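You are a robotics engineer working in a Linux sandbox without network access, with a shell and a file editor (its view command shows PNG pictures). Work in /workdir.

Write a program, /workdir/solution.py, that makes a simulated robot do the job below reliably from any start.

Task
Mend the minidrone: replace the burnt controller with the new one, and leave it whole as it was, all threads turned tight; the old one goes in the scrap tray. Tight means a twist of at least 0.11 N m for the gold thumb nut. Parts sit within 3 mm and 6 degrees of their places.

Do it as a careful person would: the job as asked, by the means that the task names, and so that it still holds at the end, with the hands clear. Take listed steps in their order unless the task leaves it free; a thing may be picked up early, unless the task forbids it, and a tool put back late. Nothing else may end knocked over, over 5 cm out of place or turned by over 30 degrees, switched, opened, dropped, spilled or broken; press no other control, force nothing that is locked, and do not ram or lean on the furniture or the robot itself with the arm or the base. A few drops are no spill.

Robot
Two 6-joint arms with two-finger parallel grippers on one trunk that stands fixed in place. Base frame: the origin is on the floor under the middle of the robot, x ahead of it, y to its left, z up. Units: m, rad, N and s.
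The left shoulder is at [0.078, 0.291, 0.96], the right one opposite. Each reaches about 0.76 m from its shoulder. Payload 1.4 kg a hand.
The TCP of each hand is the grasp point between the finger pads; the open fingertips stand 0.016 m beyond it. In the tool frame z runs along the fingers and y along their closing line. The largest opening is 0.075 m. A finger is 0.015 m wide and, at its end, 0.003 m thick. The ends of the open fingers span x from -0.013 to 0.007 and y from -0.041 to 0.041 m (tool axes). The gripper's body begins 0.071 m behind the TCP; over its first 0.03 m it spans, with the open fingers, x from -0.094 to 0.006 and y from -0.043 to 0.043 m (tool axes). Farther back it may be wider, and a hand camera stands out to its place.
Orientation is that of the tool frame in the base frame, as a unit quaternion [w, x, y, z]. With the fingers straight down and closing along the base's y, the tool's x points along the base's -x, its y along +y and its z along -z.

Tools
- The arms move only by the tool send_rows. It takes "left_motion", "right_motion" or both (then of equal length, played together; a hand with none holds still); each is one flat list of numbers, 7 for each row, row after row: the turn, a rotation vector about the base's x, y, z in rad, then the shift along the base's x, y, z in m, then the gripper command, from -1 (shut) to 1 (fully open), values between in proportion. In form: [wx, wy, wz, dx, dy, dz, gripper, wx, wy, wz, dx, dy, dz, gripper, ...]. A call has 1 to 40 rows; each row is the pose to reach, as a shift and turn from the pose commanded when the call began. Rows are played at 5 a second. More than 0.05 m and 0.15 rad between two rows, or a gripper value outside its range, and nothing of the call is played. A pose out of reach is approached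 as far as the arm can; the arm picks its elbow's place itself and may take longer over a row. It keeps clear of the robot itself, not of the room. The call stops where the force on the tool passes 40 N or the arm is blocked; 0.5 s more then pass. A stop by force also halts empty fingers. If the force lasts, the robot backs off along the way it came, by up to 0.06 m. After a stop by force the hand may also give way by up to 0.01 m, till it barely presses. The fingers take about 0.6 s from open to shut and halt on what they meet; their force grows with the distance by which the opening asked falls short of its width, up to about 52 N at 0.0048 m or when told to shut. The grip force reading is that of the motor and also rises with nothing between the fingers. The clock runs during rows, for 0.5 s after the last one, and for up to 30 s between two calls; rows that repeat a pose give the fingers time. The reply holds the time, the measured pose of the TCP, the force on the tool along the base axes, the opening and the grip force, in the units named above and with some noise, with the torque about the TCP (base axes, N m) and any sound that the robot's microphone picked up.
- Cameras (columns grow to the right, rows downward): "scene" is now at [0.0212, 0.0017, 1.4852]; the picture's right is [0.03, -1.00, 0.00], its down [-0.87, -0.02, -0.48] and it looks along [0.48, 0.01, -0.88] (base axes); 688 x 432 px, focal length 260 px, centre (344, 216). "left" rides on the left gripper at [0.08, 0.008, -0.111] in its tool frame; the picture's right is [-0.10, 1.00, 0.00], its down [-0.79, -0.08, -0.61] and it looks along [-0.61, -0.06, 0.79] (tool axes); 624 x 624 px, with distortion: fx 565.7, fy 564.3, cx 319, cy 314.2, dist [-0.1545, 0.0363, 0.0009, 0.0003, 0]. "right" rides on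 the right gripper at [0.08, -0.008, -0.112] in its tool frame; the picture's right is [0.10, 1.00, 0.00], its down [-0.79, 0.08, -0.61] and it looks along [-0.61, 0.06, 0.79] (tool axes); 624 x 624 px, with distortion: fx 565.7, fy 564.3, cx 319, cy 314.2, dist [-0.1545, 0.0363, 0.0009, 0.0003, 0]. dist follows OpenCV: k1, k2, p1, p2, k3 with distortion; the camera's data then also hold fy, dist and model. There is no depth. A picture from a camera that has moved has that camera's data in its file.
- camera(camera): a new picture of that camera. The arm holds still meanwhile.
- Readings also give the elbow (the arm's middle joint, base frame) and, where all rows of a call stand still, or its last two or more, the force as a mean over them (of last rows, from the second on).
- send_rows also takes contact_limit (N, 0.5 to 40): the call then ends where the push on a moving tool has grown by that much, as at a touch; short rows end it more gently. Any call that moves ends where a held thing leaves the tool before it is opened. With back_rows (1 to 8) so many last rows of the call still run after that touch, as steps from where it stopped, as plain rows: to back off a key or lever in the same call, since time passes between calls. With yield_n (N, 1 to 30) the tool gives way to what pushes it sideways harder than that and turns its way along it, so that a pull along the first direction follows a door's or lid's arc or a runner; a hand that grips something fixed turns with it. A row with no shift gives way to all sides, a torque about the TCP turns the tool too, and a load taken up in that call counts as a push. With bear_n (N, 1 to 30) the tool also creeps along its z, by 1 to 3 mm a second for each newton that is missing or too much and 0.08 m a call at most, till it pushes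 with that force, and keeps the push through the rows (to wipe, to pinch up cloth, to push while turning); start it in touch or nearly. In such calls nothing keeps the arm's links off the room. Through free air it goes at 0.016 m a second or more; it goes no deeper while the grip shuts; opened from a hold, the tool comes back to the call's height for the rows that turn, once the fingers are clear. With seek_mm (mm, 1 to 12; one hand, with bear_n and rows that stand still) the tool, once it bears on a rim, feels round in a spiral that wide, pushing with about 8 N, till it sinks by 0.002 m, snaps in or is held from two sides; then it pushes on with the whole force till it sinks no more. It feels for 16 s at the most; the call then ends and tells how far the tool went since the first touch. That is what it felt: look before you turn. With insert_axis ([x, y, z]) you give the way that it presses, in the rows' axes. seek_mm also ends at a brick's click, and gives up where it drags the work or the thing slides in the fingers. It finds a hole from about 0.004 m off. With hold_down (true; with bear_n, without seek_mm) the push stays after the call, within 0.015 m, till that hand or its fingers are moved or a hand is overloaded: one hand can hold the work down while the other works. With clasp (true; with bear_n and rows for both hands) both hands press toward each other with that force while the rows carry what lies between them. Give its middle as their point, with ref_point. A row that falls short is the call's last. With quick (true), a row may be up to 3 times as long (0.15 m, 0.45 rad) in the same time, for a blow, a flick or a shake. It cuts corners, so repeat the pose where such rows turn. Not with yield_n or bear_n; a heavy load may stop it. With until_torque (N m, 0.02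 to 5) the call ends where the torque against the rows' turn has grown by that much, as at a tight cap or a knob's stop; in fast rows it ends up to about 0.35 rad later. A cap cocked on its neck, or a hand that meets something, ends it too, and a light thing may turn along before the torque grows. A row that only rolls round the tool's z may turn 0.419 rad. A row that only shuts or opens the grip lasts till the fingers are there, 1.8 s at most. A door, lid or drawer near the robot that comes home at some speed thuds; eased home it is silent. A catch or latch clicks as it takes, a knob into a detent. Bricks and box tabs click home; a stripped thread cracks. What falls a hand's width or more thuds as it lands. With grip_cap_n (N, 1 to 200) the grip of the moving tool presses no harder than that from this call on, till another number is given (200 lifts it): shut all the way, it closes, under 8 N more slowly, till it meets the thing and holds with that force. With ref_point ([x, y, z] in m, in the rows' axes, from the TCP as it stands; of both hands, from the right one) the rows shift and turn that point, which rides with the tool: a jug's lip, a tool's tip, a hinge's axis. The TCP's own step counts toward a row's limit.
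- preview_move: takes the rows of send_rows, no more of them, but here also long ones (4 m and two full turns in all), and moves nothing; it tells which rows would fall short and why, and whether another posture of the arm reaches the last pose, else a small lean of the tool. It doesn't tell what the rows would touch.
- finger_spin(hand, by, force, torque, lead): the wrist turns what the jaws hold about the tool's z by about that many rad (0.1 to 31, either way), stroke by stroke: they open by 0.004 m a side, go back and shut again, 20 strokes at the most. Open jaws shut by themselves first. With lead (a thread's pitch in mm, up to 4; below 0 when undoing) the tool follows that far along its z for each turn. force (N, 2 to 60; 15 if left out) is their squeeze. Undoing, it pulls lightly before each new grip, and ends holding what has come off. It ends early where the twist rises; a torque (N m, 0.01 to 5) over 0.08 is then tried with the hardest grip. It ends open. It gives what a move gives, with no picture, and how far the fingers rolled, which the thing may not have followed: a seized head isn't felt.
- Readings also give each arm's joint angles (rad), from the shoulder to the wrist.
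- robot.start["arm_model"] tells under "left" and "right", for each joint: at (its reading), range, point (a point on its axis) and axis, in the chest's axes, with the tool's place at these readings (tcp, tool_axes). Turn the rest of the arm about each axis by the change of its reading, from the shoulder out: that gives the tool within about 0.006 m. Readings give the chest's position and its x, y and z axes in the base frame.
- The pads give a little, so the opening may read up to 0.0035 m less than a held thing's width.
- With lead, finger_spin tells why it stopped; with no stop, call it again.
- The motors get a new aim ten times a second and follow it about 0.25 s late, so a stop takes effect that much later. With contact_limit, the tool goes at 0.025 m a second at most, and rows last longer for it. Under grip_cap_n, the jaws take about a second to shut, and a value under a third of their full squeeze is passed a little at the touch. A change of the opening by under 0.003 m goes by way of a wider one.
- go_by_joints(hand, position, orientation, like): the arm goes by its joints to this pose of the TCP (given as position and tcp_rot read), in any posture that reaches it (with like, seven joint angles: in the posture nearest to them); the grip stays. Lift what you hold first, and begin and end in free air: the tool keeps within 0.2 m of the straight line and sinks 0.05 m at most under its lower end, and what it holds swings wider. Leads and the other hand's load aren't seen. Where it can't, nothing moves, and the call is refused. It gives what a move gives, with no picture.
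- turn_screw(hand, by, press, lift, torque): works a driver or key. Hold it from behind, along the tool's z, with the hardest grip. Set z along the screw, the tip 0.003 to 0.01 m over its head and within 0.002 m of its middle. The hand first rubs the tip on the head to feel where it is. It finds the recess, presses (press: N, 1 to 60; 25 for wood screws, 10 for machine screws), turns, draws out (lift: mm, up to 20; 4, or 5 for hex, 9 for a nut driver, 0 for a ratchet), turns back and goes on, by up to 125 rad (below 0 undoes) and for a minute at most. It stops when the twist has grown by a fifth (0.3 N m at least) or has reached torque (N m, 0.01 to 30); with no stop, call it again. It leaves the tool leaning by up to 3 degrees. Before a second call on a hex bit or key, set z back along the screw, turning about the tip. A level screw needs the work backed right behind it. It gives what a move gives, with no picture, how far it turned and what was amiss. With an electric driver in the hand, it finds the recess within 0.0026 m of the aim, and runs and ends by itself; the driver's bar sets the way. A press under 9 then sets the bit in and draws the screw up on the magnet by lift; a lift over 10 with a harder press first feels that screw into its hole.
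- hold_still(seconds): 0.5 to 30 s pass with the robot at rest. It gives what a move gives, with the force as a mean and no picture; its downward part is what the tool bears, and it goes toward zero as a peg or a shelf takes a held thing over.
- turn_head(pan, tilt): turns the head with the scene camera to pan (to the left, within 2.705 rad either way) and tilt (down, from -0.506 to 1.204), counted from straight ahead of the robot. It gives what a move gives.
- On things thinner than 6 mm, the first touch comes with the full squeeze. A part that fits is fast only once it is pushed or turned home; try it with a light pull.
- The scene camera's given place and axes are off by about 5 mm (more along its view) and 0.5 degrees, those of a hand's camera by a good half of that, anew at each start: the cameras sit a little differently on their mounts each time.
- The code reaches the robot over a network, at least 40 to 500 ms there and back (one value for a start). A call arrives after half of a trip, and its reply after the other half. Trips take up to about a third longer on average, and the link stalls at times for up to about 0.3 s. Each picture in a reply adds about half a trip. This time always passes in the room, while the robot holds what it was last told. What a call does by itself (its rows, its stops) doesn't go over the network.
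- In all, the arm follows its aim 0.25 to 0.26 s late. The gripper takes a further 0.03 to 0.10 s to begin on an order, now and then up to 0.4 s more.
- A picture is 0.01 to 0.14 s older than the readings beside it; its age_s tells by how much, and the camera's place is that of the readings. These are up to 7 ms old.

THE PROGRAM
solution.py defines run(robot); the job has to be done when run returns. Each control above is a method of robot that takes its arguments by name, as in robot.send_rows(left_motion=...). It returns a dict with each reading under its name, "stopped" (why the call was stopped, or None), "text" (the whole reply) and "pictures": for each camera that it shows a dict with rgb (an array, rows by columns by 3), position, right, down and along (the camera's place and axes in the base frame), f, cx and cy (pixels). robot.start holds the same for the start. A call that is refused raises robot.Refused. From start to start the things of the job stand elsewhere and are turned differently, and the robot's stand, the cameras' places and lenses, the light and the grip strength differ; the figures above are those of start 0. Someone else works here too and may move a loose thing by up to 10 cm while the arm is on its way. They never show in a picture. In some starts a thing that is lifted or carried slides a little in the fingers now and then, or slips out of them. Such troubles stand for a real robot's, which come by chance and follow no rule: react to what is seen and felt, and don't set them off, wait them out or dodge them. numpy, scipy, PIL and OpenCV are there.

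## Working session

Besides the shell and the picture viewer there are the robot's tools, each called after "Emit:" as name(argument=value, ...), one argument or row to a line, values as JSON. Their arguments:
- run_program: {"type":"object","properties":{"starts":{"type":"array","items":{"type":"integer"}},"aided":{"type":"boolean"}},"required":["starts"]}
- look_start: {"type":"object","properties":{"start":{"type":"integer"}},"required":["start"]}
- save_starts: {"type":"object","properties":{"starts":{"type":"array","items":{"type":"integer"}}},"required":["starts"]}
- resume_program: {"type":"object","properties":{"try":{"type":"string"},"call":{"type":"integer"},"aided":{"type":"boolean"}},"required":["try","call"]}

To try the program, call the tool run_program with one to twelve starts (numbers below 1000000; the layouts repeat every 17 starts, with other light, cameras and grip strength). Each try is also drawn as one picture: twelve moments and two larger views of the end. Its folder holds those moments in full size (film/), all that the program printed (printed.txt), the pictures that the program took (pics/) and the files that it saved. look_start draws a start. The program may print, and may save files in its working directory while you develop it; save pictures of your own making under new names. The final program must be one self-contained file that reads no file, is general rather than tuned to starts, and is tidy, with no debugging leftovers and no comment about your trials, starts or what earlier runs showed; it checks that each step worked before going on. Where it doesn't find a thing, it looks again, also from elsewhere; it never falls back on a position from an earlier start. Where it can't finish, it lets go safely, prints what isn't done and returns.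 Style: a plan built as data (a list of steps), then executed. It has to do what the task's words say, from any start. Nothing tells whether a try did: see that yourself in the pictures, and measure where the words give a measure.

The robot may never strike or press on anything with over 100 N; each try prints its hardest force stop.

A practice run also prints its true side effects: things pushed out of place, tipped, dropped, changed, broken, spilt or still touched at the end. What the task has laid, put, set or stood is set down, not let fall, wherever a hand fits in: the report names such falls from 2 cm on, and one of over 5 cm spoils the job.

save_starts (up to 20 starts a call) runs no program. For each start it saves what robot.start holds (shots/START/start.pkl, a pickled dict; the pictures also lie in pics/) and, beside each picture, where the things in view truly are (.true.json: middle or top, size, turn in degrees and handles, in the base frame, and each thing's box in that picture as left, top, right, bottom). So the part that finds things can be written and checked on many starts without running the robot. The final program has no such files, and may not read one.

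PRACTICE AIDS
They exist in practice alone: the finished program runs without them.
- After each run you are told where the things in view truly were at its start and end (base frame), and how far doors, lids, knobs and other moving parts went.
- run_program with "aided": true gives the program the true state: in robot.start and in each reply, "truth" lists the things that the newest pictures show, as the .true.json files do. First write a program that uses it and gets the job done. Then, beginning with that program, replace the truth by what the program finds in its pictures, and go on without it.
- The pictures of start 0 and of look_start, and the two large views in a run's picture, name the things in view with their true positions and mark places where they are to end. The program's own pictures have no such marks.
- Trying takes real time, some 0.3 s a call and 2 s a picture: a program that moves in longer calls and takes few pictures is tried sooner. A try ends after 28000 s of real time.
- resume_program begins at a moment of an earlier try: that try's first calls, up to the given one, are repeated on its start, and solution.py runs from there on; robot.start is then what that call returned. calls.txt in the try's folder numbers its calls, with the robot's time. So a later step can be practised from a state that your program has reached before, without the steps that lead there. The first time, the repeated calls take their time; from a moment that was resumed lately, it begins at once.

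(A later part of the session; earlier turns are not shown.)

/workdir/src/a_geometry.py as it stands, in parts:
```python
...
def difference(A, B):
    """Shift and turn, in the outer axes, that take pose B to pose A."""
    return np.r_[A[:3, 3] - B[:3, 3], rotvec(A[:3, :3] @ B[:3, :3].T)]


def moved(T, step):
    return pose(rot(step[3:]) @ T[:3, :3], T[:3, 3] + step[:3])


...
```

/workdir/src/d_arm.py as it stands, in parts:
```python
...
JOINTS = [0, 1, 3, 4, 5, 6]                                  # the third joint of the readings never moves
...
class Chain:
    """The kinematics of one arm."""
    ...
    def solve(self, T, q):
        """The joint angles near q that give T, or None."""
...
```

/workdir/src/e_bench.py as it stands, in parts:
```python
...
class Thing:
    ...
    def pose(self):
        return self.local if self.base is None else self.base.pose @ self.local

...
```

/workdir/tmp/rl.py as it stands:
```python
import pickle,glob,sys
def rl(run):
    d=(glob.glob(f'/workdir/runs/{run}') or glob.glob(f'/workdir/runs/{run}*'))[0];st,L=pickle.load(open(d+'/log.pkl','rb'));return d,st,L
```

```bash
cd /workdir && ls runs | tail -30; cat tmp/tr.py tmp/v3.py tmp/resume.py tmp/ed.py tmp/j1.py tmp/j4.py; sed -n 1,80p tmp/lib.py
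```

```text
008_start7
008_start9
009_start1
010_start1
011_start1
012_start1
013_start1
014_start1
015_start1
016_start1
017_start1
018_start13
019_start0
019_start10
019_start12
019_start14
019_start15
019_start2
019_start4
019_start5
019_start6
019_start7
019_start8
019_start9
020_start1
020_start4
021_start1
021_start13
021_start4
021_start6
"""compact trace: tr.py RUN [from] [to] [-l]"""
import sys,glob,re
a=[x for x in sys.argv[2:] if x[0]!='-'];lo=int(a[0]) if a else 0;hi=int(a[1]) if len(a)>1 else 1e9
full='-l' in sys.argv;out=[];last=None
for l in open(glob.glob('/workdir/runs/%s/trace.txt'%sys.argv[1])[0]):
    m=re.match(r' *([\d.]+) n=(\d+) +(.*)',l)
    if not m or not lo<=int(m[2])<=hi: continue
    t=re.sub(r'\[ +','[',re.sub(r' +',' ',m[3])).replace(' ]',']');k=t.split()[0]
    if k=='look':
        if not full: continue
        t=re.sub(r'(jig|fra):\d+/\d+ ','',t) if '-j' not in sys.argv else t
    if k=='wind' and '-w' not in sys.argv: t='wind '+t.split()[1]
    if k in('servo','straddle') and '-r' not in sys.argv: t=k+' '+' '.join(t.split()[1:4])+']'
    if k==last and k in('wind','servo','press','straddle','find'): out[-1]+=' |'+t[len(k):]
    else: out.append(('%s %s'%(m[2],t))+(' t=%s'%m[1] if k=='=====' else ''))
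    last=k
print('\n'.join(out))
"""v3.py RUN:n[r] ... crops around the fingertips; r = raw"""
exec(open('/workdir/tmp/lib.py').read())
ims=[];C={}
for a in sys.argv[1:]:
    run,n=a.split(':');raw=n.endswith('r');n=int(n.rstrip('r'))
    if run not in C: C[run]=looks(run)
    o=C[run][n];im=crop(o) if raw or 'poses' not in o else over(o)
    im=np.ascontiguousarray(im[:468]);cv2.putText(im,a,(4,460),0,.6,(255,255,0),2);ims.append(im)
sheet(ims,2 if len(ims)<5 else 3)
exec(open('/workdir/tmp/rl.py').read());import base64,zlib
d,st,L=rl(sys.argv[1]);n=int(sys.argv[2])
e=[e for e in L if e.get('n')==n and 'state' in e][-1];bench=st.pop('bench')
if e['kind']=='look':
    exec(open('/workdir/tmp/lib.py').read());a=e['state']['arms'][e['side']];pass
open('/workdir/solution.py','a').write('\nRESUME = %r\n'%base64.b64encode(zlib.compress(pickle.dumps((st,e['state'],bench,n)))))
class Ed:
    def __init__(s,n): s.p='/workdir/src/%s.py'%n;s.s=open(s.p).read()
    def rep(s,a,b):
        assert a in s.s,'missing: '+a
        s.s=s.s.replace(a,b);return s
    def between(s,a,b,new):
        i=s.s.index(a);j=s.s.index(b,i) if b else len(s.s);s.s=s.s[:i]+new+s.s[j:];return s
    def save(s): open(s.p,'w').write(s.s)
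exec(open('/workdir/tmp/lib.py').read())
K=looks(sys.argv[1])
for n,o in K.items():
    if int(sys.argv[2])<=n<=int(sys.argv[3]) and 'state' in o:
        a=o['state']['arms'][o['side']]
        print(n,'q',a['q'],'aim-q',np.round((a['aim']-a['q'])*1e3,1),'cmd-q',np.round((a['command']-a['q'])*1e3,1),'bias',np.round(a['bias']*1e3,1),'off',np.round(a['offsets']*1e3))
"""readings per call: j4.py RUN lo hi"""
exec(open('/workdir/tmp/lib.py').read())
d,st,L=rl(sys.argv[1]);lo,hi=map(int,sys.argv[2:4]);p0=None
for e in L:
    if e['kind']=='call' and e['name']=='send_rows' and lo<=e['n']<=hi:
        side=[k for k in e['kw'] if 'motion' in k][0].split('_')[0];o=e['o'];p=np.array(o[side+'_position'])*1e3
        p0=p if p0 is None else p0
        print(e['n'],len(e['kw'][side+'_motion'])//7,'rows',np.round(p-p0,1),'F',o[side+'_wrist_force'],'T',o[side+'_ft_torque'],'gap',o[side+'_finger_gap'],o[side+'_grasp_force'],np.array(o[side+'_joint angles'])[JOINTS],o['stopped'] or '')
import pickle,json,glob,sys
for f in ('a_geometry','b_vision','c_models','d_arm','e_bench'): exec(open(f'/workdir/src/{f}.py').read())
np.set_printoptions(precision=3,suppress=True,linewidth=200)
exec(open('/workdir/tmp/rl.py').read())
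def shot(s):
    st=pickle.load(open(f'/workdir/shots/{s}/start.pkl','rb'));T={}
    for f in glob.glob(f'/workdir/shots/{s}/pics/*.true.json'):
        for t in json.load(open(f))['things']: T[t['name']]=t
    return st,T
def overlay(view,models,poses,screens,scale=1,text=''):
    im=cv2.resize(view.rgb.astype(np.uint8),None,fx=scale,fy=scale,interpolation=cv2.INTER_CUBIC)
    for C,(p,t,c) in zip(poses,visible_edges(view,models,poses,screens)):
        if not len(p): continue
        uv,n=view.normals(C,p,t);off,tr=view.edges(uv,n,c,3)
        for a,o,w in zip(uv,off,tr):
            cv2.circle(im,tuple(np.round((a+.5)*scale-.5).astype(int)),1,(0,255,255) if abs(o)<1 and w>.3 else (255,0,0) if w>.3 else (0,0,255),-1)
    cv2.putText(im,text,(4,14),0,.5,(255,255,0));return im
def sheet(ims,cols=3,fn='/workdir/tmp/a.png'):
    ims=list(ims)
    while len(ims)%cols: ims.append(0*ims[0])
    cv2.imwrite(fn,np.vstack([np.hstack(ims[i:i+cols]) for i in range(0,len(ims),cols)])[...,::-1])
from PIL import Image
def looks(run):
    d,st,L=rl(run);out={};files={c:sorted(glob.glob(d+f'/pics/*_{c}.png'),key=lambda f:int(f.split('/')[-1].split('_')[0]))[1:] for c in('left','right','scene')};cnt={c:0 for c in files}
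    for e in L:
        if e['kind']=='call':
            for c,p in e['o']['pictures'].items():
                out[e['n']]=dict(n=e['n'],file=files[c][cnt[c]] if cnt[c]<len(files[c]) else None,meta=p,truth=e['o'].get('truth'));cnt[c]+=1
        elif e['kind']=='look': out[e['n']].update(e)
    return out
def pic(o): return dict(o['meta'],rgb=np.array(Image.open(o['file']).convert('RGB')))
def crop(o,box=(0,0,624,624),scale=1,gain=1):
    l,t,r,b=box;im=pic(o)['rgb'][t:b,l:r];im=np.clip(im*float(gain),0,255).astype(np.uint8);im=cv2.resize(im,None,fx=scale,fy=scale,interpolation=cv2.INTER_CUBIC)
    cv2.putText(im,'%s %s'%(o.get('n'),o.get('tag')),(4,14),0,.5,(255,255,0));return im
def MODELS(): return {'jig':JIG.model,'frame':FRAME.model,'scrap tray':TRAY.model,'new controller':CONTROLLER.model,'burnt controller':CONTROLLER.model,'flight board':BOARD.model,'canopy':CANOPY.model,'first nut':NUT.model,'second nut':NUT.model}
def over(o,scale=1):
    if 'poses' not in o: return crop(o)
    M=MODELS();v=View(pic(o));C=inv(o['eye']);names=[n for n in o['poses'] if n in M]
    held={t['name']:t['local'] for t in o['state']['things'] if t['base']==o['side']}
    return overlay(v,[M[n] for n in names],[inv(o['mount'])@held[n] if n in held else C@o['poses'][n] for n in names],[p@o['mount'] for p in hand_bodies(o['gap'])],scale,'%s %s'%(o['n'],o['tag']))
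```

```bash
cd /workdir && cat tmp/mock.py; python3 tmp/tr.py 021_start1 | tail -120
```

```text
"""planning-only mock: ideal arm, no vision"""
import pickle,json,glob,sys,time,copy
exec(open('/workdir/solution.py').read())
from PIL import Image
def shot(s):
    st=pickle.load(open(f'/workdir/shots/{s}/start.pkl','rb'));T={}
    for f in glob.glob(f'/workdir/shots/{s}/pics/*.true.json'):
        for t in json.load(open(f))['things']: T[t['name']]=t
    return st,T
def scene(s):
    for k in (s,s+17):
        f=sorted(glob.glob(f'/workdir/runs/019_start{k}/pics/*_scene.png'))
        if f: return dict(json.load(open(f[-1][:-3]+'json')),rgb=np.array(Image.open(f[-1]).convert('RGB')))
class Fake:
    class Refused(Exception): pass
    def __init__(s,st): s.start=st;s.rows=0;s.calls=0
def mplay(self,commands,openings=None,**o):
    for c in commands:
        assert self.room(c)>-.02,'limit'
        self.q=np.clip(self.q,c-FRICTION,c+FRICTION)
    self.command=commands[-1]
    if openings is not None: self.opening=self.gap=np.broadcast_to(openings,len(commands))[-1]
    SPY.t+=len(commands)*.2+.8;SPY.n+=1
    return dict(stopped=None)
Arm.play=mplay
def mlook(self,arm,root,span=20):
    SPY.t+=.5;SPY.n+=1;arm.anchors=[(arm.pose,arm.offsets)]
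Job.look=mlook
def mspot(self,arm,thing,place):
    thing.local=TRUE.pop(thing.name,thing.local);mlook(self,arm,thing);return True,None
Job.spot=mspot
def way_round(*a): return np.eye(4)
def mclose(self,arm,part):
    part.hand_to(arm,HELD)
    if part.kind is NUT: part.local=part.local@spin(heading_of(inv(part.local))-np.pi/2)
Job.close=mclose
def mpress(self,arm,goal,depths): arm.move(goal);return 0
Job.press=mpress
def munscrew(self,nut):
    arm,tilt,start,end=nut.stroke=self.stroke(nut);self.straddle(arm,nut,grasp(NUT,start,tilt))
    self.wind(arm,nut,start,end,tilt);P=nut.pose;self.close(arm,nut);arm.play(self.sweep(arm,P,start,end,tilt));arm.move(up(arm.pose,.02))
Job.unscrew=munscrew
def trace_stop(job):
    nut=job.named[job.step[1]];job.let_go(nut,job.frame,THREADED)
for s in map(int,sys.argv[1:]):
    st,T=shot(s);sc=scene(s) or scene(0);SPY=Spy(Fake(st));TEXT.clear();t0=time.time()
    job=Job(SPY);d=T['minidrone frame']['centre'];n=T['new controller']
    job.jig.local=shift(d[0],d[1],BENCH);job.tray.local=shift(d[0]-.013,d[1]+.172,BENCH)
    job.named['new controller'].local=shift(*n['centre'][:2],BENCH)@spin(np.radians(n['yaw']+90))@shift(0,-.004);TRUE={}
    b=job.bench=BenchMap.__new__(BenchMap);b.origin=job.jig.pose;r=grid((0,0),b.RADIUS,b.CELL);b.places=r+d[:2]
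    b.bare=(r[...,0]>-.135)&(r[...,1]<.27)&(r[...,0]<.25)&~((r[...,0]>.12)&(r[...,1]<-.1))
    try: dev_plan(job,1)
    except Exception: trace(traceback.format_exc())
    print('START',s,'sim %.0f real %.0f'%(SPY.t,time.time()-t0))
    for l in TEXT:
        if any(k in l for k in('route','stroke','Trace','set down')): print('  ',l)
if __import__('os').environ.get('DBG'):
    c=job.named['canopy'];print(c.pose,job.grasps(c,c.pose),len(job.bare_places(c)))
    a=job.arms[1];T=raised(c.pose@grasp(CANOPY,-np.pi/2,.42));print(T,a.chain.solve(T,a.chain.guess(T)))
if __import__('os').environ.get('MAP'):
    b=job.bench;im=np.dstack([b.bare*120]*3).astype(np.uint8)
    for t in job.things:
        if t.base is None: im[b.covered(t.kind,t.pose,0)]=(200,60,60)
    for P in job.bare_places(job.named['canopy']):
        i,j=np.round((P[:2,3]-b.places[0,0])/b.CELL).astype(int);im[i,j]=(0,255,0)
    v=View(sc);col,_=v.top_view(v.given,[],b.places,BENCH)
    sheet_=np.hstack([cv2.resize(x[::-1,::-1],None,fx=3,fy=3,interpolation=cv2.INTER_NEAREST) for x in (im,col.astype(np.uint8))]);cv2.imwrite('/workdir/tmp/a.png',sheet_[...,::-1])
0 ===== survey t=0.0
4 ===== make_room new controller t=9.1
4 ===== make_room canopy t=9.1
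4 ===== make_room flight board t=9.1
4 ===== unscrew first nut t=9.1
4 stroke right [0.26 -1.19 2.41]
6 find jig False 0.71 -0.04
10 servo [-1. -3.8 -3.4] | [-0.3 0.4 0.8]
14 straddle [0.4 1. -0.1]
16 wind 0.48 | 0.9 | 1.29 | 1.76 | 2.19 | 2.62 | 3.24 | 3.64 | 3.97 | 4.39
35 gap 0.019
37 pulled 12.3 [-1. -1.2 -3.]
38 ===== set_aside first nut t=122.8
38 set down first nut [120. 8.] 0.01 room 16.0
40 press -8.0 11.5 1.2 | -3.0 6.7 1.2 | 2.0 1.1 1.2 | 7.0 -2.8 1.2
47 ===== unscrew second nut t=138.5
47 stroke left [0.26 -2.53 1.07]
50 find jig False 0.75 -0.02
54 servo [1.3 2.2 0.2] | [-0.7 0.1 -2.3]
58 straddle [-1.2 0.2 -0.1]
60 wind 0.13 | 0.59 | 1.22 | 1.5 | 2.03 | 2.48 | 3.0 | 3.41 | 3.86 | 4.31
79 gap 0.019
81 pulled 12.4 [0. 0.2 0.]
82 ===== set_aside second nut t=254.0
82 set down second nut [96. 120.] -0.78 room 23.0
84 press -8.0 11.1 2.4 | -3.0 6.0 2.4 | 2.0 0.4 2.4 | 7.0 -3.0 2.4 | 12.0 -3.4 2.4
92 ===== set_aside canopy t=271.1
92 route canopy right [120. -88. 0.] 0.01 1.58
97 servo [1.5 -0.5 0.7]
99 straddle [0.6 0.3 1.4] | [-0.1 -0.8 -0.3]
102 gap 0.015
104 set down canopy [120. -88.] 0.01 room 16.0
106 press -8.0 10.4 2.1 | -3.0 5.1 2.1 | 2.0 0.8 2.1 | 7.0 -4.3 2.1 | 12.0 -6.5 2.1
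114 ===== read_arrow flight board t=311.9
116 way round [94. 0. -91. 1.]
116 ===== set_aside flight board t=315.8
116 route flight board right [-64. -128. 0.] 0.01 1.58
120 servo [1.3 -0. 1.3]
122 straddle [0.9 0.3 0.8]
123 gap 0.039
125 set down flight board [-64. -128.] 0.01 room 24.0
127 press -8.0 6.6 -3.0 | -3.0 2.4 -3.0 | 2.0 1.3 -3.0
133 ===== scrap burnt controller t=343.8
136 find scrap tray False 0.63 -0.02
136 route burnt controller left [-14. 173. 4.] 1.58 -1.56
140 servo [1.1 -2.7 3.] | [0. -1.1 0.8]
144 straddle [-0.4 -0.9 0.5]
145 gap 0.042
151 press -3.0 4.6 -2.0
155 in the tray [-4. 1.6 10.4] 0.778
155 ===== fit new controller t=386.9
158 find new controller False 0.73 -0.01
158 way round [53. 2. -3. -2.]
158 route new controller right [-1. -0. 26.] 0.01 2.05
162 servo [1.1 -1.1 -1.6]
164 straddle [1. -0.5 0.7]
165 gap 0.042
170 servo [1.1 0.5 1.1] | [-0.9 -0.8 -0.9] | [-0.8 -0.4 -0.4] | [0.7 0.6 1.5] | [0.5 0.6 0.2] | [-0.8 -1.2 -1.]
181 press -17.5 18.6 -1.0 | -12.5 13.8 -1.0 | -7.5 8.7 -1.0 | -2.5 3.3 -1.0 | 2.5 0.4 -1.0
187 offered [0.6 0.5 0.3]
190 seated [0.6 0.5 0.2 -1. 0.6 1.9]
190 ===== fit flight board t=448.3
192 find flight board False 0.87 0.0
192 way round [118. 0. -115. 0.]
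192 route flight board right [-0. 0. 35.] 0.01 1.58
196 servo [0.5 1.3 -0.5]
198 straddle [0.9 1.6 -0.1]
199 gap 0.039
204 servo [0.9 1. 1.7] | [0.6 -0.8 0.3] | [0.4 0.6 0.7] | [0.5 0.5 -0.] | [-0. -0.5 0.]
213 press -8.5 9.3 0.1 | -3.5 4.1 0.1 | 1.5 -0.5 0.1 | 6.5 -0.8 0.1
218 offered [-0.2 0.3 -0.1]
221 seated [-0.2 0.3 -0.1 -0.1 4. 1.3]
221 ===== fit canopy t=498.1
223 find canopy False 0.62 -0.0
223 route canopy right [-0. 0. 52.] 0.01 1.58
227 servo [-0.6 0.6 0.6]
229 straddle [1.4 1.5 2.2] | [0.3 1.1 0.7]
232 gap 0.015
237 servo [1.5 0.8 0.4] | [-0.1 -0.3 -0.7]
240 press -3.0 2.3 -0.6 | 2.0 0.0 -0.6 | 7.0 -0.6 -0.6
244 offered [0.3 0.4 0.2]
247 seated [0.3 0.5 -0.1 6.1 6.5 -5.5]
247 ===== screw_on first nut t=539.0
249 find first nut False 0.81 0.06
249 route first nut right [-0. -42. 54.] 1.63 0.71
253 weak look 20 [[16.4968 46.]]
253 weak look 90 [[15.3466 46.]]
253 Traceback (most recent call last):
```

```bash
cd /workdir && python3 tmp/tr.py 021_start4 100 140; cat > tmp/j5.py <<'E'
"""replay commanded pose from the rows: j5.py RUN lo hi"""
exec(open('/workdir/tmp/lib.py').read())
d,st,L=rl(sys.argv[1]);lo,hi=map(int,sys.argv[2:4])
ch={s:Chain(st,s) for s in('left','right')};cmd={s:np.array(st[s+'_joint angles'])[JOINTS] for s in ch};P={s:ch[s].pose(cmd[s]) for s in ch}
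for e in L:
    if e['kind']=='call' and e['name']=='send_rows':
        s=[k for k in e['kw'] if 'motion' in k][0].split('_')[0];R=np.array(e['kw'][s+'_motion']).reshape(-1,7);o=e['o'];q=np.array(o[s+'_joint angles'])[JOINTS]
        qs=[]
        for r in R:
            T=moved(P[s],np.r_[r[3:6],r[:3]]);c=ch[s].solve(T,cmd[s]);cmd[s]=cmd[s] if c is None else c;qs.append(cmd[s] if c is not None else cmd[s]*np.nan)
        P[s]=T;qs=np.array(qs)
        if o['stopped']: cmd[s]=q;P[s]=ch[s].pose(q)
        if lo<=e['n']<=hi: print(e['n'],s[0],len(R),'cmd-q',np.round((cmd[s]-q)*1e3),'dP',np.round(difference(P[s],ch[s].pose(q))*1e3),'min elbow %.2f'%qs[:,2].min(),'maxstep',np.round(np.abs(np.diff(qs,axis=0)).max(0),2),'t',o['time_s'])
E
python3 tmp/j5.py 021_start4 112 140
```

```text
100 wind 2.38 | 2.69 | 2.97 | 3.36 | 3.68 | 4.09 | 4.36
113 gap 0.019
115 pulled 4.6 [-0.6 0.4 1.3]
119 gap 0.018
121 pulled 12.6 [-0.5 0.3 0.]
122 ===== set_aside second nut t=340.7
122 set down second nut [-104. 104.] -1.57 room 16.0
124 press -8.0 6.5 -3.0 | -3.0 1.9 -3.0 | 2.0 -1.2 -3.0
130 ===== set_aside canopy t=356.5
130 route canopy left [64. 248. 0.] 1.57 -1.57
134 servo [-3.9 1.1 -4.3] | [-0.3 0.3 1.2]
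138 straddle [0.1 0.2 2.9] | [-1.3 0.1 0.5]
113 l 3 cmd-q [ -8.  28. -20.  24. -18. -15.] dP [-3.  2. -8. -8. 32. -7.] min elbow 0.84 maxstep [0. 0. 0. 0. 0. 0.] t 321.4
114 l 17 cmd-q [  8.  19. -32.  40.  19.  19.] dP [-3.  0. -1. 24. 15. 11.] min elbow 0.81 maxstep [0.01 0.07 0.07 0.1  0.09 0.34] t 325.6
116 l 4 cmd-q [ 11.  18.  26. -15.  18.   6.] dP [ -5.  -1. -15.  26.  21.  -4.] min elbow 0.83 maxstep [0.   0.   0.02 0.02 0.   0.  ] t 327.6
117 l 13 cmd-q [ -7.  39. -40.  33. -17. -15.] dP [-1.  1. -9. -7. 32. -8.] min elbow 0.84 maxstep [0.01 0.08 0.07 0.1  0.09 0.34] t 331.6
119 l 3 cmd-q [ -7.  28. -19.  25. -16. -11.] dP [-3.  2. -9. -6. 35. -4.] min elbow 0.84 maxstep [0. 0. 0. 0. 0. 0.] t 334.0
120 l 17 cmd-q [  9.  29. -20.  26.  23.  19.] dP [-3.  0. -9. 31. 21. 10.] min elbow 0.81 maxstep [0.01 0.07 0.07 0.1  0.09 0.34] t 338.1
122 l 6 cmd-q [  2.  26. -12.  17. -15. -16.] dP [ -5.  -2.  -9.  -2.  37. -19.] min elbow 0.76 maxstep [0.   0.   0.01 0.01 0.01 0.01] t 340.7
123 l 20 cmd-q [-10.  21.   9. -17. -19. -18.] dP [ -2.   2.  -9. -10.  17. -12.] min elbow 0.65 maxstep [0.01 0.09 0.16 0.1  0.03 0.17] t 346.5
124 l 6 cmd-q [-10.  22.  13. -22. -19. -18.] dP [ -3.   2. -10. -10.  17. -12.] min elbow 1.89 maxstep [0.   0.01 0.   0.01 0.   0.  ] t 348.4
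125 l 3 cmd-q [ -8.  25.  13. -22. -19. -16.] dP [ -3.   1. -11. -10.  19. -13.] min elbow 1.91 maxstep [0.   0.01 0.   0.01 0.   0.  ] t 349.8
126 l 3 cmd-q [ -8.  29.  14. -29. -19. -16.] dP [ -3.   1. -13. -10.  19. -13.] min elbow 1.91 maxstep [0.   0.01 0.   0.01 0.   0.  ] t 351.1
127 l 3 cmd-q [ -6.  16.  12.  17. -16. -17.] dP [-11.   3.  -9.   0.  48. -14.] min elbow 1.92 maxstep [0.   0.01 0.   0.02 0.   0.  ] t 352.4
128 l 3 cmd-q [ -8.  18.  14.  17. -20. -19.] dP [-12.   4. -10.  -2.  53. -15.] min elbow 1.92 maxstep [0. 0. 0. 0. 0. 0.] t 354.4
129 l 7 cmd-q [ -2.   6. -87.  99. -11. -10.] dP [  6.  -2.  17.  -3.  21. -11.] min elbow 1.84 maxstep [0.   0.04 0.03 0.02 0.   0.  ] t 356.5
131 l 21 cmd-q [  25.   77. -115.   85.   30.  -21.] dP [ -4.  -6.  -9.  44.  26. -41.] min elbow 0.57 maxstep [0.01 0.08 0.15 0.09 0.05 0.16] t 367.4
133 l 11 cmd-q [ 27.  62. -72.  43.  67.   9.] dP [ -0.  -2. -12.  73.  10. -10.] min elbow 0.74 maxstep [0.01 0.05 0.03 0.03 0.03 0.03] t 371.0
135 l 12 cmd-q [ 27.  63. -61.  34.  68.  15.] dP [ -1.  -2. -15.  76.  13.  -4.] min elbow 0.69 maxstep [0.01 0.05 0.05 0.04 0.03 0.03] t 374.7
137 l 7 cmd-q [ 26.  49. -57.  32.  70.   9.] dP [  0.  -1. -10.  73.  -1.  -7.] min elbow 0.73 maxstep [0.   0.   0.01 0.01 0.   0.  ] t 377.3
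139 l 7 cmd-q [ 26.  63. -65.  35.  65.  11.] dP [ -0.  -2. -14.  72.  10.  -7.] min elbow 0.76 maxstep [0.01 0.05 0.03 0.03 0.03 0.03] t 380.0
```

```bash
cd /workdir && cat > tmp/j6.py <<'E'
exec(open('/workdir/tmp/lib.py').read())
d,st,L=rl(sys.argv[1]);ns=list(map(int,sys.argv[2:]))
for e in L:
    if e['kind']=='call' and e['n'] in ns: print(e['n'],e['o']['text'][:900],'\n')
print(np.array(st['arm_model']['left']['range']))
E
python3 tmp/j6.py 021_start4 128 129; python3 tmp/j4.py 021_start4 123 139; python3 tmp/v3.py 021_start4:130 021_start4:132; ls runs/021_start4 runs/021_start4/film
```

```text
128 time_s: 354.4
left_position: [0.4263, 0.2099, 0.8046]
left_tcp_rot: [0.136, -0.009, 0.991, 0.007]
left_wrist_force: [0.4, 0.0, 0.4]
left_mean force: [0.05, -0.21, -0.11]
left_ft_torque: [-0.01, 0.02, 0.0]
left_finger_gap: 0.0339
left_grasp_force: 0.1
left_joint angles: [0.248, 0.508, 0.0, 1.902, 0.471, 1.653, 0.255]
left_elbow: [0.2033, 0.2641, 1.1887]
left hand out of reach, approached as far as the arm can: row 1 (row 1: the arm can't take that pose from this posture; short by 0.0 m and 0.052 rad)
right_position: [0.2728, -0.3999, 0.984]
right_tcp_rot: [-0.002, -0.003, 1.0, -0.006]
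right_wrist_force: [-1.1, 0.3, -0.5]
right_mean force: [0.22, 0.11, -0.12]
right_ft_torque: [0.04, 0.0, 0.0]
right_finger_gap: 0.0746
right_grasp_force: 0.1
right_joint angles: [-0.361, 0.012, 0.0, 1.799, 1.33, 1.585, -0.368]
right_elbow: [0.081, -0.3054, 1.2249]
left joints allow a turn about the tool's z o 

129 time_s: 356.5
left_position: [0.4245, 0.2094, 0.8323]
left_tcp_rot: [0.157, -0.008, 0.988, 0.001]
left_wrist_force: [-0.2, 0.6, -2.4]
left_ft_torque: [-0.01, -0.06, 0.0]
left_finger_gap: 0.0339
left_grasp_force: 0.1
left_joint angles: [0.251, 0.414, 0.0, 1.927, 0.496, 1.653, 0.255]
left_elbow: [0.1822, 0.2715, 1.2058]
right_position: [0.2728, -0.3999, 0.984]
right_tcp_rot: [-0.002, -0.003, 1.0, -0.006]
right_wrist_force: [-0.1, 0.0, -0.7]
right_ft_torque: [0.03, -0.01, 0.03]
right_finger_gap: 0.0746
right_grasp_force: 0.0
right_joint angles: [-0.361, 0.012, 0.0, 1.799, 1.33, 1.585, -0.368]
right_elbow: [0.081, -0.3054, 1.2249]
left joints allow a turn about the tool's z of: [2.443, -1.745]
chest position: [-0.0, -0.0001, 0.9601]
chest axes: [[1.0, 0.0, 0.0], [0.0, 1.0, 0.0], [0.0, 0.0, 1.0]]
head pan, tilt: [0.0, 1.002] 

[[-2.583  3.019]
 [-1.536  2.059]
 [ 0.     0.   ]
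 [ 0.035  3.054]
 [-1.536  1.536]
 [ 0.035  3.107]
 [-2.059  2.059]]
123 20 rows [0. 0. 0.] F [-0.7, -0.6, 2.6] T [0.05, 0.04, 0.06] gap 0.0182 26.4 [0.248 0.473 1.878 0.534 1.651 0.255] 
124 6 rows [  0.6  -0.2 -10.5] F [0.0, -0.4, 2.7] T [0.07, 0.08, 0.08] gap 0.0182 26.3 [0.248 0.496 1.892 0.497 1.651 0.255] 
125 3 rows [  0.8   0.2 -15.1] F [-0.1, -1.4, 2.6] T [0.06, 0.06, 0.09] gap 0.0182 26.3 [0.246 0.504 1.899 0.48  1.651 0.253] 
126 3 rows [  0.2   0.6 -18.2] F [0.9, -0.2, 4.8] T [0.06, 0.06, 0.07] gap 0.0182 26.3 [0.246 0.51  1.904 0.469 1.651 0.253] 
127 3 rows [ -0.1   0.6 -17.9] F [-0.4, -0.3, 4.9] T [0.01, -0.07, 0.08] gap 0.0182 26.3 [0.246 0.51  1.904 0.471 1.649 0.253] 
128 3 rows [  0.5   0.  -17.4] F [0.4, 0.0, 0.4] T [-0.01, 0.02, 0.0] gap 0.0339 0.1 [0.248 0.508 1.902 0.471 1.653 0.255] 
129 7 rows [-1.3 -0.5 10.3] F [-0.2, 0.6, -2.4] T [-0.01, -0.06, 0.0] gap 0.0339 0.1 [0.251 0.414 1.927 0.496 1.653 0.255] 
131 21 rows [106.5 -93.5  80.9] F [-9.9, 3.4, -1.9] T [0.03, -0.1, 0.03] gap 0.0749 0.0 [ 0.342  0.972  0.688  1.333  1.246 -1.166] 
133 11 rows [102.4 -97.2  45.9] F [-3.8, 1.6, -0.1] T [-0.05, 0.07, -0.04] gap 0.0311 0.0 [ 0.347  0.953  0.86   1.189  1.236 -1.164] 
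135 12 rows [105.8 -97.7  51.6] F [-1.4, 2.3, 1.2] T [-0.01, 0.01, -0.08] gap 0.0311 0.0 [ 0.358  0.97   0.803  1.225  1.271 -1.169] 
137 7 rows [106.5 -98.1  39.8] F [1.8, -0.3, 2.0] T [-0.03, 0.12, -0.06] gap 0.0311 0.1 [ 0.361  0.972  0.846  1.178  1.279 -1.166] 
139 7 rows [105.2 -97.9  36.9] F [-2.4, 2.1, 0.9] T [-0.04, 0.09, -0.07] gap 0.0311 0.0 [ 0.365  0.974  0.855  1.173  1.288 -1.162] 
runs/021_start4:
calls.txt
film
film.png
log.pkl
pics
printed.txt
solution.py
trace.txt

runs/021_start4/film:
00_0s.png
01_25s.png
02_56s.png
03_75s.png
04_100s.png
05_120s.png
06_161s.png
07_194s.png
08_247s.png
09_297s.png
10_377s.png
11_434s.png
```

```bash
cd /workdir && cat > tmp/j7.py <<'E'
exec(open('/workdir/tmp/lib.py').read())
import os,re
for run in sorted(os.listdir('runs')):
    if run<'008' or not os.path.exists('runs/%s/log.pkl'%run): continue
    d,st,L=rl(run)
    for e in L:
        if e['kind']=='call':
            for l in e['o'].get('text','').split('\n'):
                if 'reach' in l or 'short' in l:
                    s='left' if 'left' in l else 'right';print(run,e['n'],np.array(e['o'][s+'_joint angles'])[JOINTS],e['o'][s+'_position'],l[40:230], sorted(e['o'].keys())==0)
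print(sorted(e['o'].keys()) if e['kind']=='call' else '')
E
python3 tmp/j7.py | cut -c1-330 | head -50
```

```text
011_start1 41 [0.621 0.438 1.672 0.99  1.887 2.012] [0.3949, -0.0776, 0.8812] ar as the arm can: row 8 (row 8: joint 6 at its end (1 is at the shoulder); short by 0.019 m and 0.349 rad) False
011_start1 45 [0.614 0.438 1.663 1.023 1.887 2.042] [0.3936, -0.0826, 0.8828] ar as the arm can: row 2 (row 2: joint 6 at its end (1 is at the shoulder); short by 0.017 m and 0.192 rad) False
011_start1 52 [ 1.157  0.621  1.621  1.51   1.906 -0.761] [0.2365, -0.1045, 0.9063] ar as the arm can: row 1 (row 1: joint 4 at its end (1 is at the shoulder); short by 0.006 m and 0.035 rad) False
011_start1 53 [ 1.159  0.744  1.642  1.438  1.902 -0.763] [0.2343, -0.1077, 0.8653] ar as the arm can: row 3 (row 3: the arm would meet the robot's body; short by 0.018 m and 0.0 rad) False
011_start1 56 [ 1.161  0.745  1.644  1.436  1.902 -0.763] [0.2345, -0.1077, 0.8646] ar as the arm can: row 3 (row 3: the arm would meet the robot's body; short by 0.005 m and 0.0 rad) False
011_start1 60 [ 1.25   0.614  1.894  1.435  2.032 -0.997] [0.225, -0.1437, 0.887] ar as the arm can: row 24 (row 24: the arm would meet the robot's body; short by 0.003 m and 0.035 rad) False
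011_start1 61 [ 1.25   0.614  1.894  1.435  2.033 -0.997] [0.2251, -0.1436, 0.8871] ar as the arm can: row 1 (row 1: the arm would meet the robot's body; short by 0.006 m and 0.035 rad) False
011_start1 64 [ 1.25   0.614  1.895  1.435  2.033 -0.997] [0.225, -0.1436, 0.8872] ar as the arm can: row 1 (row 1: the arm would meet the robot's body; short by 0.012 m and 0.052 rad) False
011_start1 65 [ 1.25   0.614  1.895  1.435  2.033 -0.997] [0.225, -0.1436, 0.8872] ar as the arm can: row 2 (row 2: the arm would meet the robot's body; short by 0.005 m and 0.035 rad) False
011_start1 69 [ 1.244  0.571  1.916  1.403  2.054 -1.007] [0.2297, -0.1429, 0.891] ar as the arm can: row 5 (row 5: the arm would meet the robot's body; short by 0.004 m and 0.0 rad) False
011_start1 71 [ 1.234 -0.005  2.328  1.059  2.302 -2.011] [0.2642, -0.1427, 0.9299] ar as the arm can: row 7 (row 7: joint 6 at its end (1 is at the shoulder); short by 0.006 m and 0.07 rad) False
011_start1 73 [ 1.234 -0.005  2.328  1.051  2.306 -2.03 ] [0.2649, -0.1409, 0.9298] ar as the arm can: row 1 (row 1: joint 6 at its end (1 is at the shoulder); short by 0.015 m and 0.14 rad) False
011_start1 75 [ 1.234 -0.012  2.339  1.042  2.307 -2.04 ] [0.2645, -0.1419, 0.9285] ar as the arm can: row 1 (row 1: joint 6 at its end (1 is at the shoulder); short by 0.016 m and 0.122 rad) False
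011_start1 77 [ 1.237 -0.014  2.347  1.038  2.316 -2.04 ] [0.2643, -0.1425, 0.9285] ar as the arm can: row 1 (row 1: joint 6 at its end (1 is at the shoulder); short by 0.006 m and 0.122 rad) False
011_start1 79 [ 1.77   0.239  2.635  1.201  2.665 -1.527] [0.2021, -0.1545, 0.9314] ar as the arm can: row 4 (row 4: the arm would meet the robot's body; short by 0.032 m and 0.314 rad) False
011_start1 81 [ 1.768  0.239  2.635  1.208  2.688 -1.506] [0.2027, -0.1526, 0.9351] ar as the arm can: row 2 (row 2: the arm would meet the robot's body; short by 0.04 m and 0.367 rad) False
011_start1 83 [ 1.768  0.239  2.635  1.21   2.688 -1.506] [0.2028, -0.1527, 0.9351] ar as the arm can: row 2 (row 2: the arm would meet the robot's body; short by 0.02 m and 0.349 rad) False
011_start1 85 [ 1.768  0.241  2.635  1.21   2.688 -1.506] [0.2028, -0.1528, 0.9351] ar as the arm can: row 2 (row 2: the arm would meet the robot's body; short by 0.03 m and 0.349 rad) False
011_start1 87 [ 1.768  0.241  2.635  1.21   2.688 -1.506] [0.2028, -0.1528, 0.9352] ar as the arm can: row 2 (row 2: the arm would meet the robot's body; short by 0.046 m and 0.384 rad) False
011_start1 89 [ 1.768  0.241  2.635  1.21   2.688 -1.506] [0.2028, -0.1529, 0.9352] ar as the arm can: row 2 (row 2: the arm would meet the robot's body; short by 0.05 m and 0.401 rad) False
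011_start1 91 [ 1.744 -0.033  2.841  0.963  2.796 -1.833] [0.2105, -0.1682, 0.9323] ar as the arm can: row 2 (row 2: the arm would meet the robot's body; short by 0.042 m and 0.279 rad) False
011_start1 93 [ 1.742 -0.045  2.861  0.944  2.803 -1.803] [0.2116, -0.1721, 0.9326] ar as the arm can: row 2 (row 2: the arm would meet the robot's body; short by 0.044 m and 0.367 rad) False
011_start1 95 [ 1.742 -0.052  2.861  0.944  2.803 -1.772] [0.2116, -0.1728, 0.934] ar as the arm can: row 2 (row 2: the arm would meet the robot's body; short by 0.052 m and 0.297 rad) False
011_start1 97 [ 1.759  0.024  2.861  0.965  2.787 -1.761] [0.2103, -0.1755, 0.9277] ar as the arm can: row 2 (row 2: the arm would meet the robot's body; short by 0.061 m and 0.332 rad) False
011_start1 99 [ 1.761  0.024  2.859  0.97   2.789 -1.742] [0.2103, -0.176, 0.9287] ar as the arm can: row 2 (row 2: the arm would meet the robot's body; short by 0.041 m and 0.332 rad) False
011_start1 101 [ 1.578  0.33   2.208  1.484  2.283 -1.63 ] [0.2006, -0.135, 0.9312] ar as the arm can: row 4 (row 4: joint 4 at its end (1 is at the shoulder); short by 0.019 m and 0.384 rad) False
011_start1 103 [ 0.949  0.145  2.295  0.901  1.337 -1.906] [0.1938, -0.1159, 0.8296] ar as the arm can: row 6 (row 6: the arm would meet the robot's body; short by 0.035 m and 0.367 rad) False
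011_start1 105 [ 0.848  0.14   2.307  0.845  1.196 -2.026] [0.202, -0.1021, 0.8282] ar as the arm can: row 2 (row 2: joint 6 at its end (1 is at the shoulder); short by 0.014 m and 0.175 rad) False
011_start1 107 [ 0.85   0.14   2.309  0.838  1.176 -2.039] [0.2004, -0.0985, 0.8284] ar as the arm can: row 2 (row 2: joint 6 at its end (1 is at the shoulder); short by 0.015 m and 0.332 rad) False
011_start1 109 [ 0.848  0.138  2.313  0.833  1.171 -2.039] [0.1998, -0.0981, 0.8278] ar as the arm can: row 2 (row 2: joint 6 at its end (1 is at the shoulder); short by 0.017 m and 0.332 rad) False
011_start1 111 [ 0.848  0.141  2.314  0.833  1.162 -2.04 ] [0.1984, -0.0978, 0.8273] ar as the arm can: row 2 (row 2: joint 6 at its end (1 is at the shoulder); short by 0.025 m and 0.314 rad) False
011_start1 113 [ 0.846  0.157  2.314  0.833  1.159 -2.04 ] [0.1971, -0.099, 0.8242] ar as the arm can: row 2 (row 2: joint 6 at its end (1 is at the shoulder); short by 0.024 m and 0.314 rad) False
011_start1 114 [ 1.744 -0.201  2.552  0.464  2.587 -1.463] [0.1843, -0.0561, 0.9696] ar as the arm can: row 17 (row 17: the arm would meet the robot's body; short by 0.006 m and 0.07 rad) False
011_start1 116 [ 1.744 -0.201  2.553  0.452  2.602 -1.463] [0.1851, -0.0554, 0.972] ar as the arm can: row 1 (row 1: the arm would meet the robot's body; short by 0.004 m and 0.017 rad) False
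011_start1 117 [ 1.744 -0.195  2.553  0.442  2.602 -1.464] [0.1847, -0.0541, 0.9711] ar as the arm can: row 1 (row 1: the arm would meet the robot's body; short by 0.013 m and 0.0 rad) False
011_start1 124 [ 1.745 -0.162  2.597  0.394  2.601 -1.463] [0.1853, -0.0595, 0.9554] ar as the arm can: row 5 (row 5: the arm would meet the robot's body; short by 0.004 m and 0.017 rad) False
011_start1 125 [ 1.745 -0.162  2.597  0.396  2.601 -1.463] [0.1853, -0.0595, 0.9555] ar as the arm can: row 1 (row 1: the arm would meet the robot's body; short by 0.006 m and 0.017 rad) False
011_start1 126 [ 1.745 -0.162  2.595  0.396  2.601 -1.463] [0.1853, -0.0595, 0.9556] ar as the arm can: row 1 (row 1: the arm would meet the robot's body; short by 0.007 m and 0.017 rad) False
011_start1 130 [ 1.616 -0.166  2.623  0.265  2.487 -1.553] [0.208, -0.059, 0.94] ar as the arm can: row 7 (row 7: the arm would meet the robot's body; short by 0.012 m and 0.035 rad) FalseTraceback (most recent call last):
  File "/workdir/tmp/j7.py", line 10, in <module>
    s='left' if 'left' in l else 'right';print(run,e['n'],np.array(e['o'][s+'_joint angles'])[JOINTS],e['o'][s+'_position'],l[40:230], sorted(e['o'].keys())==0)
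                                                                   ~~~~~~^^^^^^^^^^^^^^^^^^^
KeyError: 'right_joint angles'
```

```bash
cd /workdir && sed -i "s/run<'008'/run<'012'/" tmp/j7.py && python3 tmp/j7.py 2>&1 | cut -c1-250 | awk '{c[$1]++; if (c[$1]<=4) print}' | head -40; python3 - <<'E'
exec(open('/workdir/tmp/lib.py').read())
d,st,L=rl('021_start4')
print([sorted(e['o'].keys()) for e in L if e['kind']=='call' and e['n']==128])
E
```

```text
Traceback (most recent call last):
  File "/workdir/tmp/j7.py", line 10, in <module>
    s='left' if 'left' in l else 'right';print(run,e['n'],np.array(e['o'][s+'_joint angles'])[JOINTS],e['o'][s+'_position'],l[40:230], sorted(e['o'].keys())==0)
                                                                   ~~~~~~^^^^^^^^^^^^^^^^^^^
KeyError: 'right_joint angles'
[['chest axes', 'chest position', 'head pan, tilt', 'left hand out of reach, approached as far as the arm can', "left joints allow a turn about the tool's z of", 'left_elbow', 'left_finger_gap', 'left_ft_torque', 'left_grasp_force', 'left_joint angles', 'left_mean force', 'left_position', 'left_tcp_rot', 'left_wrist_force', 'pictures', 'right_elbow', 'right_finger_gap', 'right_ft_torque', 'right_grasp_force', 'right_joint angles', 'right_mean force', 'right_position', 'right_tcp_rot', 'right_wrist_force', 'stopped', 'text', 'time_s', 'truth']]
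```

```bash
cd /workdir && cat > tmp/j7.py <<'E'
exec(open('/workdir/tmp/lib.py').read())
import os,re
for run in sorted(os.listdir('runs')):
    if run<(sys.argv[1] if sys.argv[1:] else '012') or not os.path.exists('runs/%s/log.pkl'%run): continue
    d,st,L=rl(run)
    for e in L:
        if e['kind']=='call':
            for k,l in e['o'].items():
                if 'out of reach' in k:
                    s=k.split()[0];print(run,e['n'],np.array(e['o'][s+'_joint angles'])[JOINTS],e['o'][s+'_position'],e['o'][s+'_finger_gap'],l)
E
python3 tmp/j7.py 2>&1 | cut -c1-250 | awk '{c[$1]++; if (c[$1]<=4) print}' | head -40; python3 - <<'E'
exec(open('/workdir/tmp/lib.py').read())
d,st,L=rl('021_start4')
for e in L:
    if e['kind']=='call' and e['n'] in(127,128,129): print(e['n'],{k:(np.round(np.reshape(v,(-1,7)),4) if 'motion' in k else v) for k,v in e['kw'].items()})
E
```

```text
021_start4 128 [0.248 0.508 1.902 0.471 1.653 0.255] [0.4263, 0.2099, 0.8046] 0.0339 row 1 (row 1: the arm can't take that pose from this posture; short by 0.0 m and 0.052 rad)
127 {'left_motion': array([[ 0.004,  0.016, -0.001, -0.004,  0.001,  0.001, -1.   ],
       [ 0.009,  0.031, -0.002, -0.008,  0.002,  0.003, -1.   ],
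       [ 0.009,  0.032, -0.002, -0.009,  0.002,  0.004, -1.   ]])}
128 {'left_motion': array([[ 0.   ,  0.   ,  0.   ,  0.   ,  0.   ,  0.   , -0.093],
       [ 0.   ,  0.   ,  0.   ,  0.   ,  0.   ,  0.   , -0.093],
       [ 0.   ,  0.   ,  0.   ,  0.   ,  0.   ,  0.   , -0.093]])}
129 {'left_motion': array([[-0.005, -0.023,  0.   ,  0.006, -0.002,  0.009, -0.093],
       [-0.017, -0.072,  0.   ,  0.017, -0.005,  0.029, -0.093],
       [-0.016, -0.073,  0.001,  0.017, -0.005,  0.035, -0.093],
       [-0.015, -0.073,  0.001,  0.017, -0.006,  0.041, -0.093],
       [-0.014, -0.074,  0.001,  0.016, -0.006,  0.047, -0.093],
       [-0.013, -0.075,  0.002,  0.016, -0.006,  0.052, -0.093],
       [-0.013, -0.075,  0.002,  0.016, -0.007,  0.053, -0.093]])}
```

```bash
cd /workdir && cat > tmp/j8.py <<'E'
exec(open('/workdir/tmp/lib.py').read())
import os
for run in sorted(os.listdir('runs')):
    if run<'018' or not os.path.exists('runs/%s/log.pkl'%run) or run=='021_start4': continue
    d,st,L=rl(run)
    if 'arm_model' not in st: continue
    ch={s:Chain(st,s) for s in('left','right')};P={s:ch[s].pose(np.array(st[s+'_joint angles'])[JOINTS]) for s in ch};big=[];N=0
    for e in L:
        if e['kind']=='call' and e['name']=='send_rows':
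          for s in [k.split('_')[0] for k in e['kw'] if 'motion' in k]:
            R=np.array(e['kw'][s+'_motion']).reshape(-1,7);o=e['o'];q=np.array(o[s+'_joint angles'])[JOINTS];r=R[-1]
            P[s]=moved(P[s],np.r_[r[3:6],r[:3]]);dP=difference(P[s],ch[s].pose(q));N+=1
            if o['stopped']: P[s]=ch[s].pose(q)
            elif np.linalg.norm(dP[3:])>.046: big.append((e['n'],int(np.linalg.norm(dP[:3])*1e3),int(np.linalg.norm(dP[3:])*1e3),'still' if not R[:,:6].any() else ''))
    print(run,N,big[:40])
E
python3 tmp/j8.py | cut -c1-900
```

```text
018_start13 2 []
019_start0 4 []
019_start10 4 []
019_start12 4 []
019_start14 4 []
019_start15 4 []
019_start2 4 []
019_start4 4 []
019_start5 4 []
019_start6 4 []
019_start7 4 []
019_start8 4 []
019_start9 4 []
020_start1 43 [(17, 4, 49, ''), (19, 4, 46, ''), (23, 4, 47, ''), (27, 4, 47, ''), (29, 4, 50, ''), (36, 5, 53, '')]
020_start4 90 [(29, 11, 60, ''), (31, 11, 62, ''), (33, 12, 61, ''), (35, 12, 60, ''), (37, 12, 64, ''), (39, 11, 61, ''), (41, 12, 60, ''), (43, 12, 61, ''), (47, 11, 59, ''), (49, 12, 63, ''), (53, 11, 60, ''), (55, 10, 46, ''), (57, 12, 62, ''), (63, 12, 60, ''), (65, 10, 46, ''), (68, 5, 55, ''), (71, 12, 60, ''), (77, 10, 58, ''), (82, 9, 47, ''), (88, 14, 46, ''), (89, 15, 48, 'still'), (110, 10, 58, ''), (112, 10, 59, ''), (114, 10, 59, ''), (116, 10, 56, ''), (118, 10, 59, ''), (120, 9, 58, ''), (122, 8, 60, ''), (124, 9, 57, ''), (126, 10, 58, ''), (128, 11, 58, ''), (130, 10, 59, ''), (132, 12, 61, ''), (134, 9, 60, ''), (136, 10, 58, ''), (138, 9, 61, ''), (140, 11, 57, ''), (143, 6, 59, ''), (146, 11, 59, ''), (149, 11, 56, '')]
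021_start1 159 [(46, 26, 46, '')]
021_start13 88 [(46, 26, 48, ''), (109, 23, 50, '')]
021_start6 31 []
```

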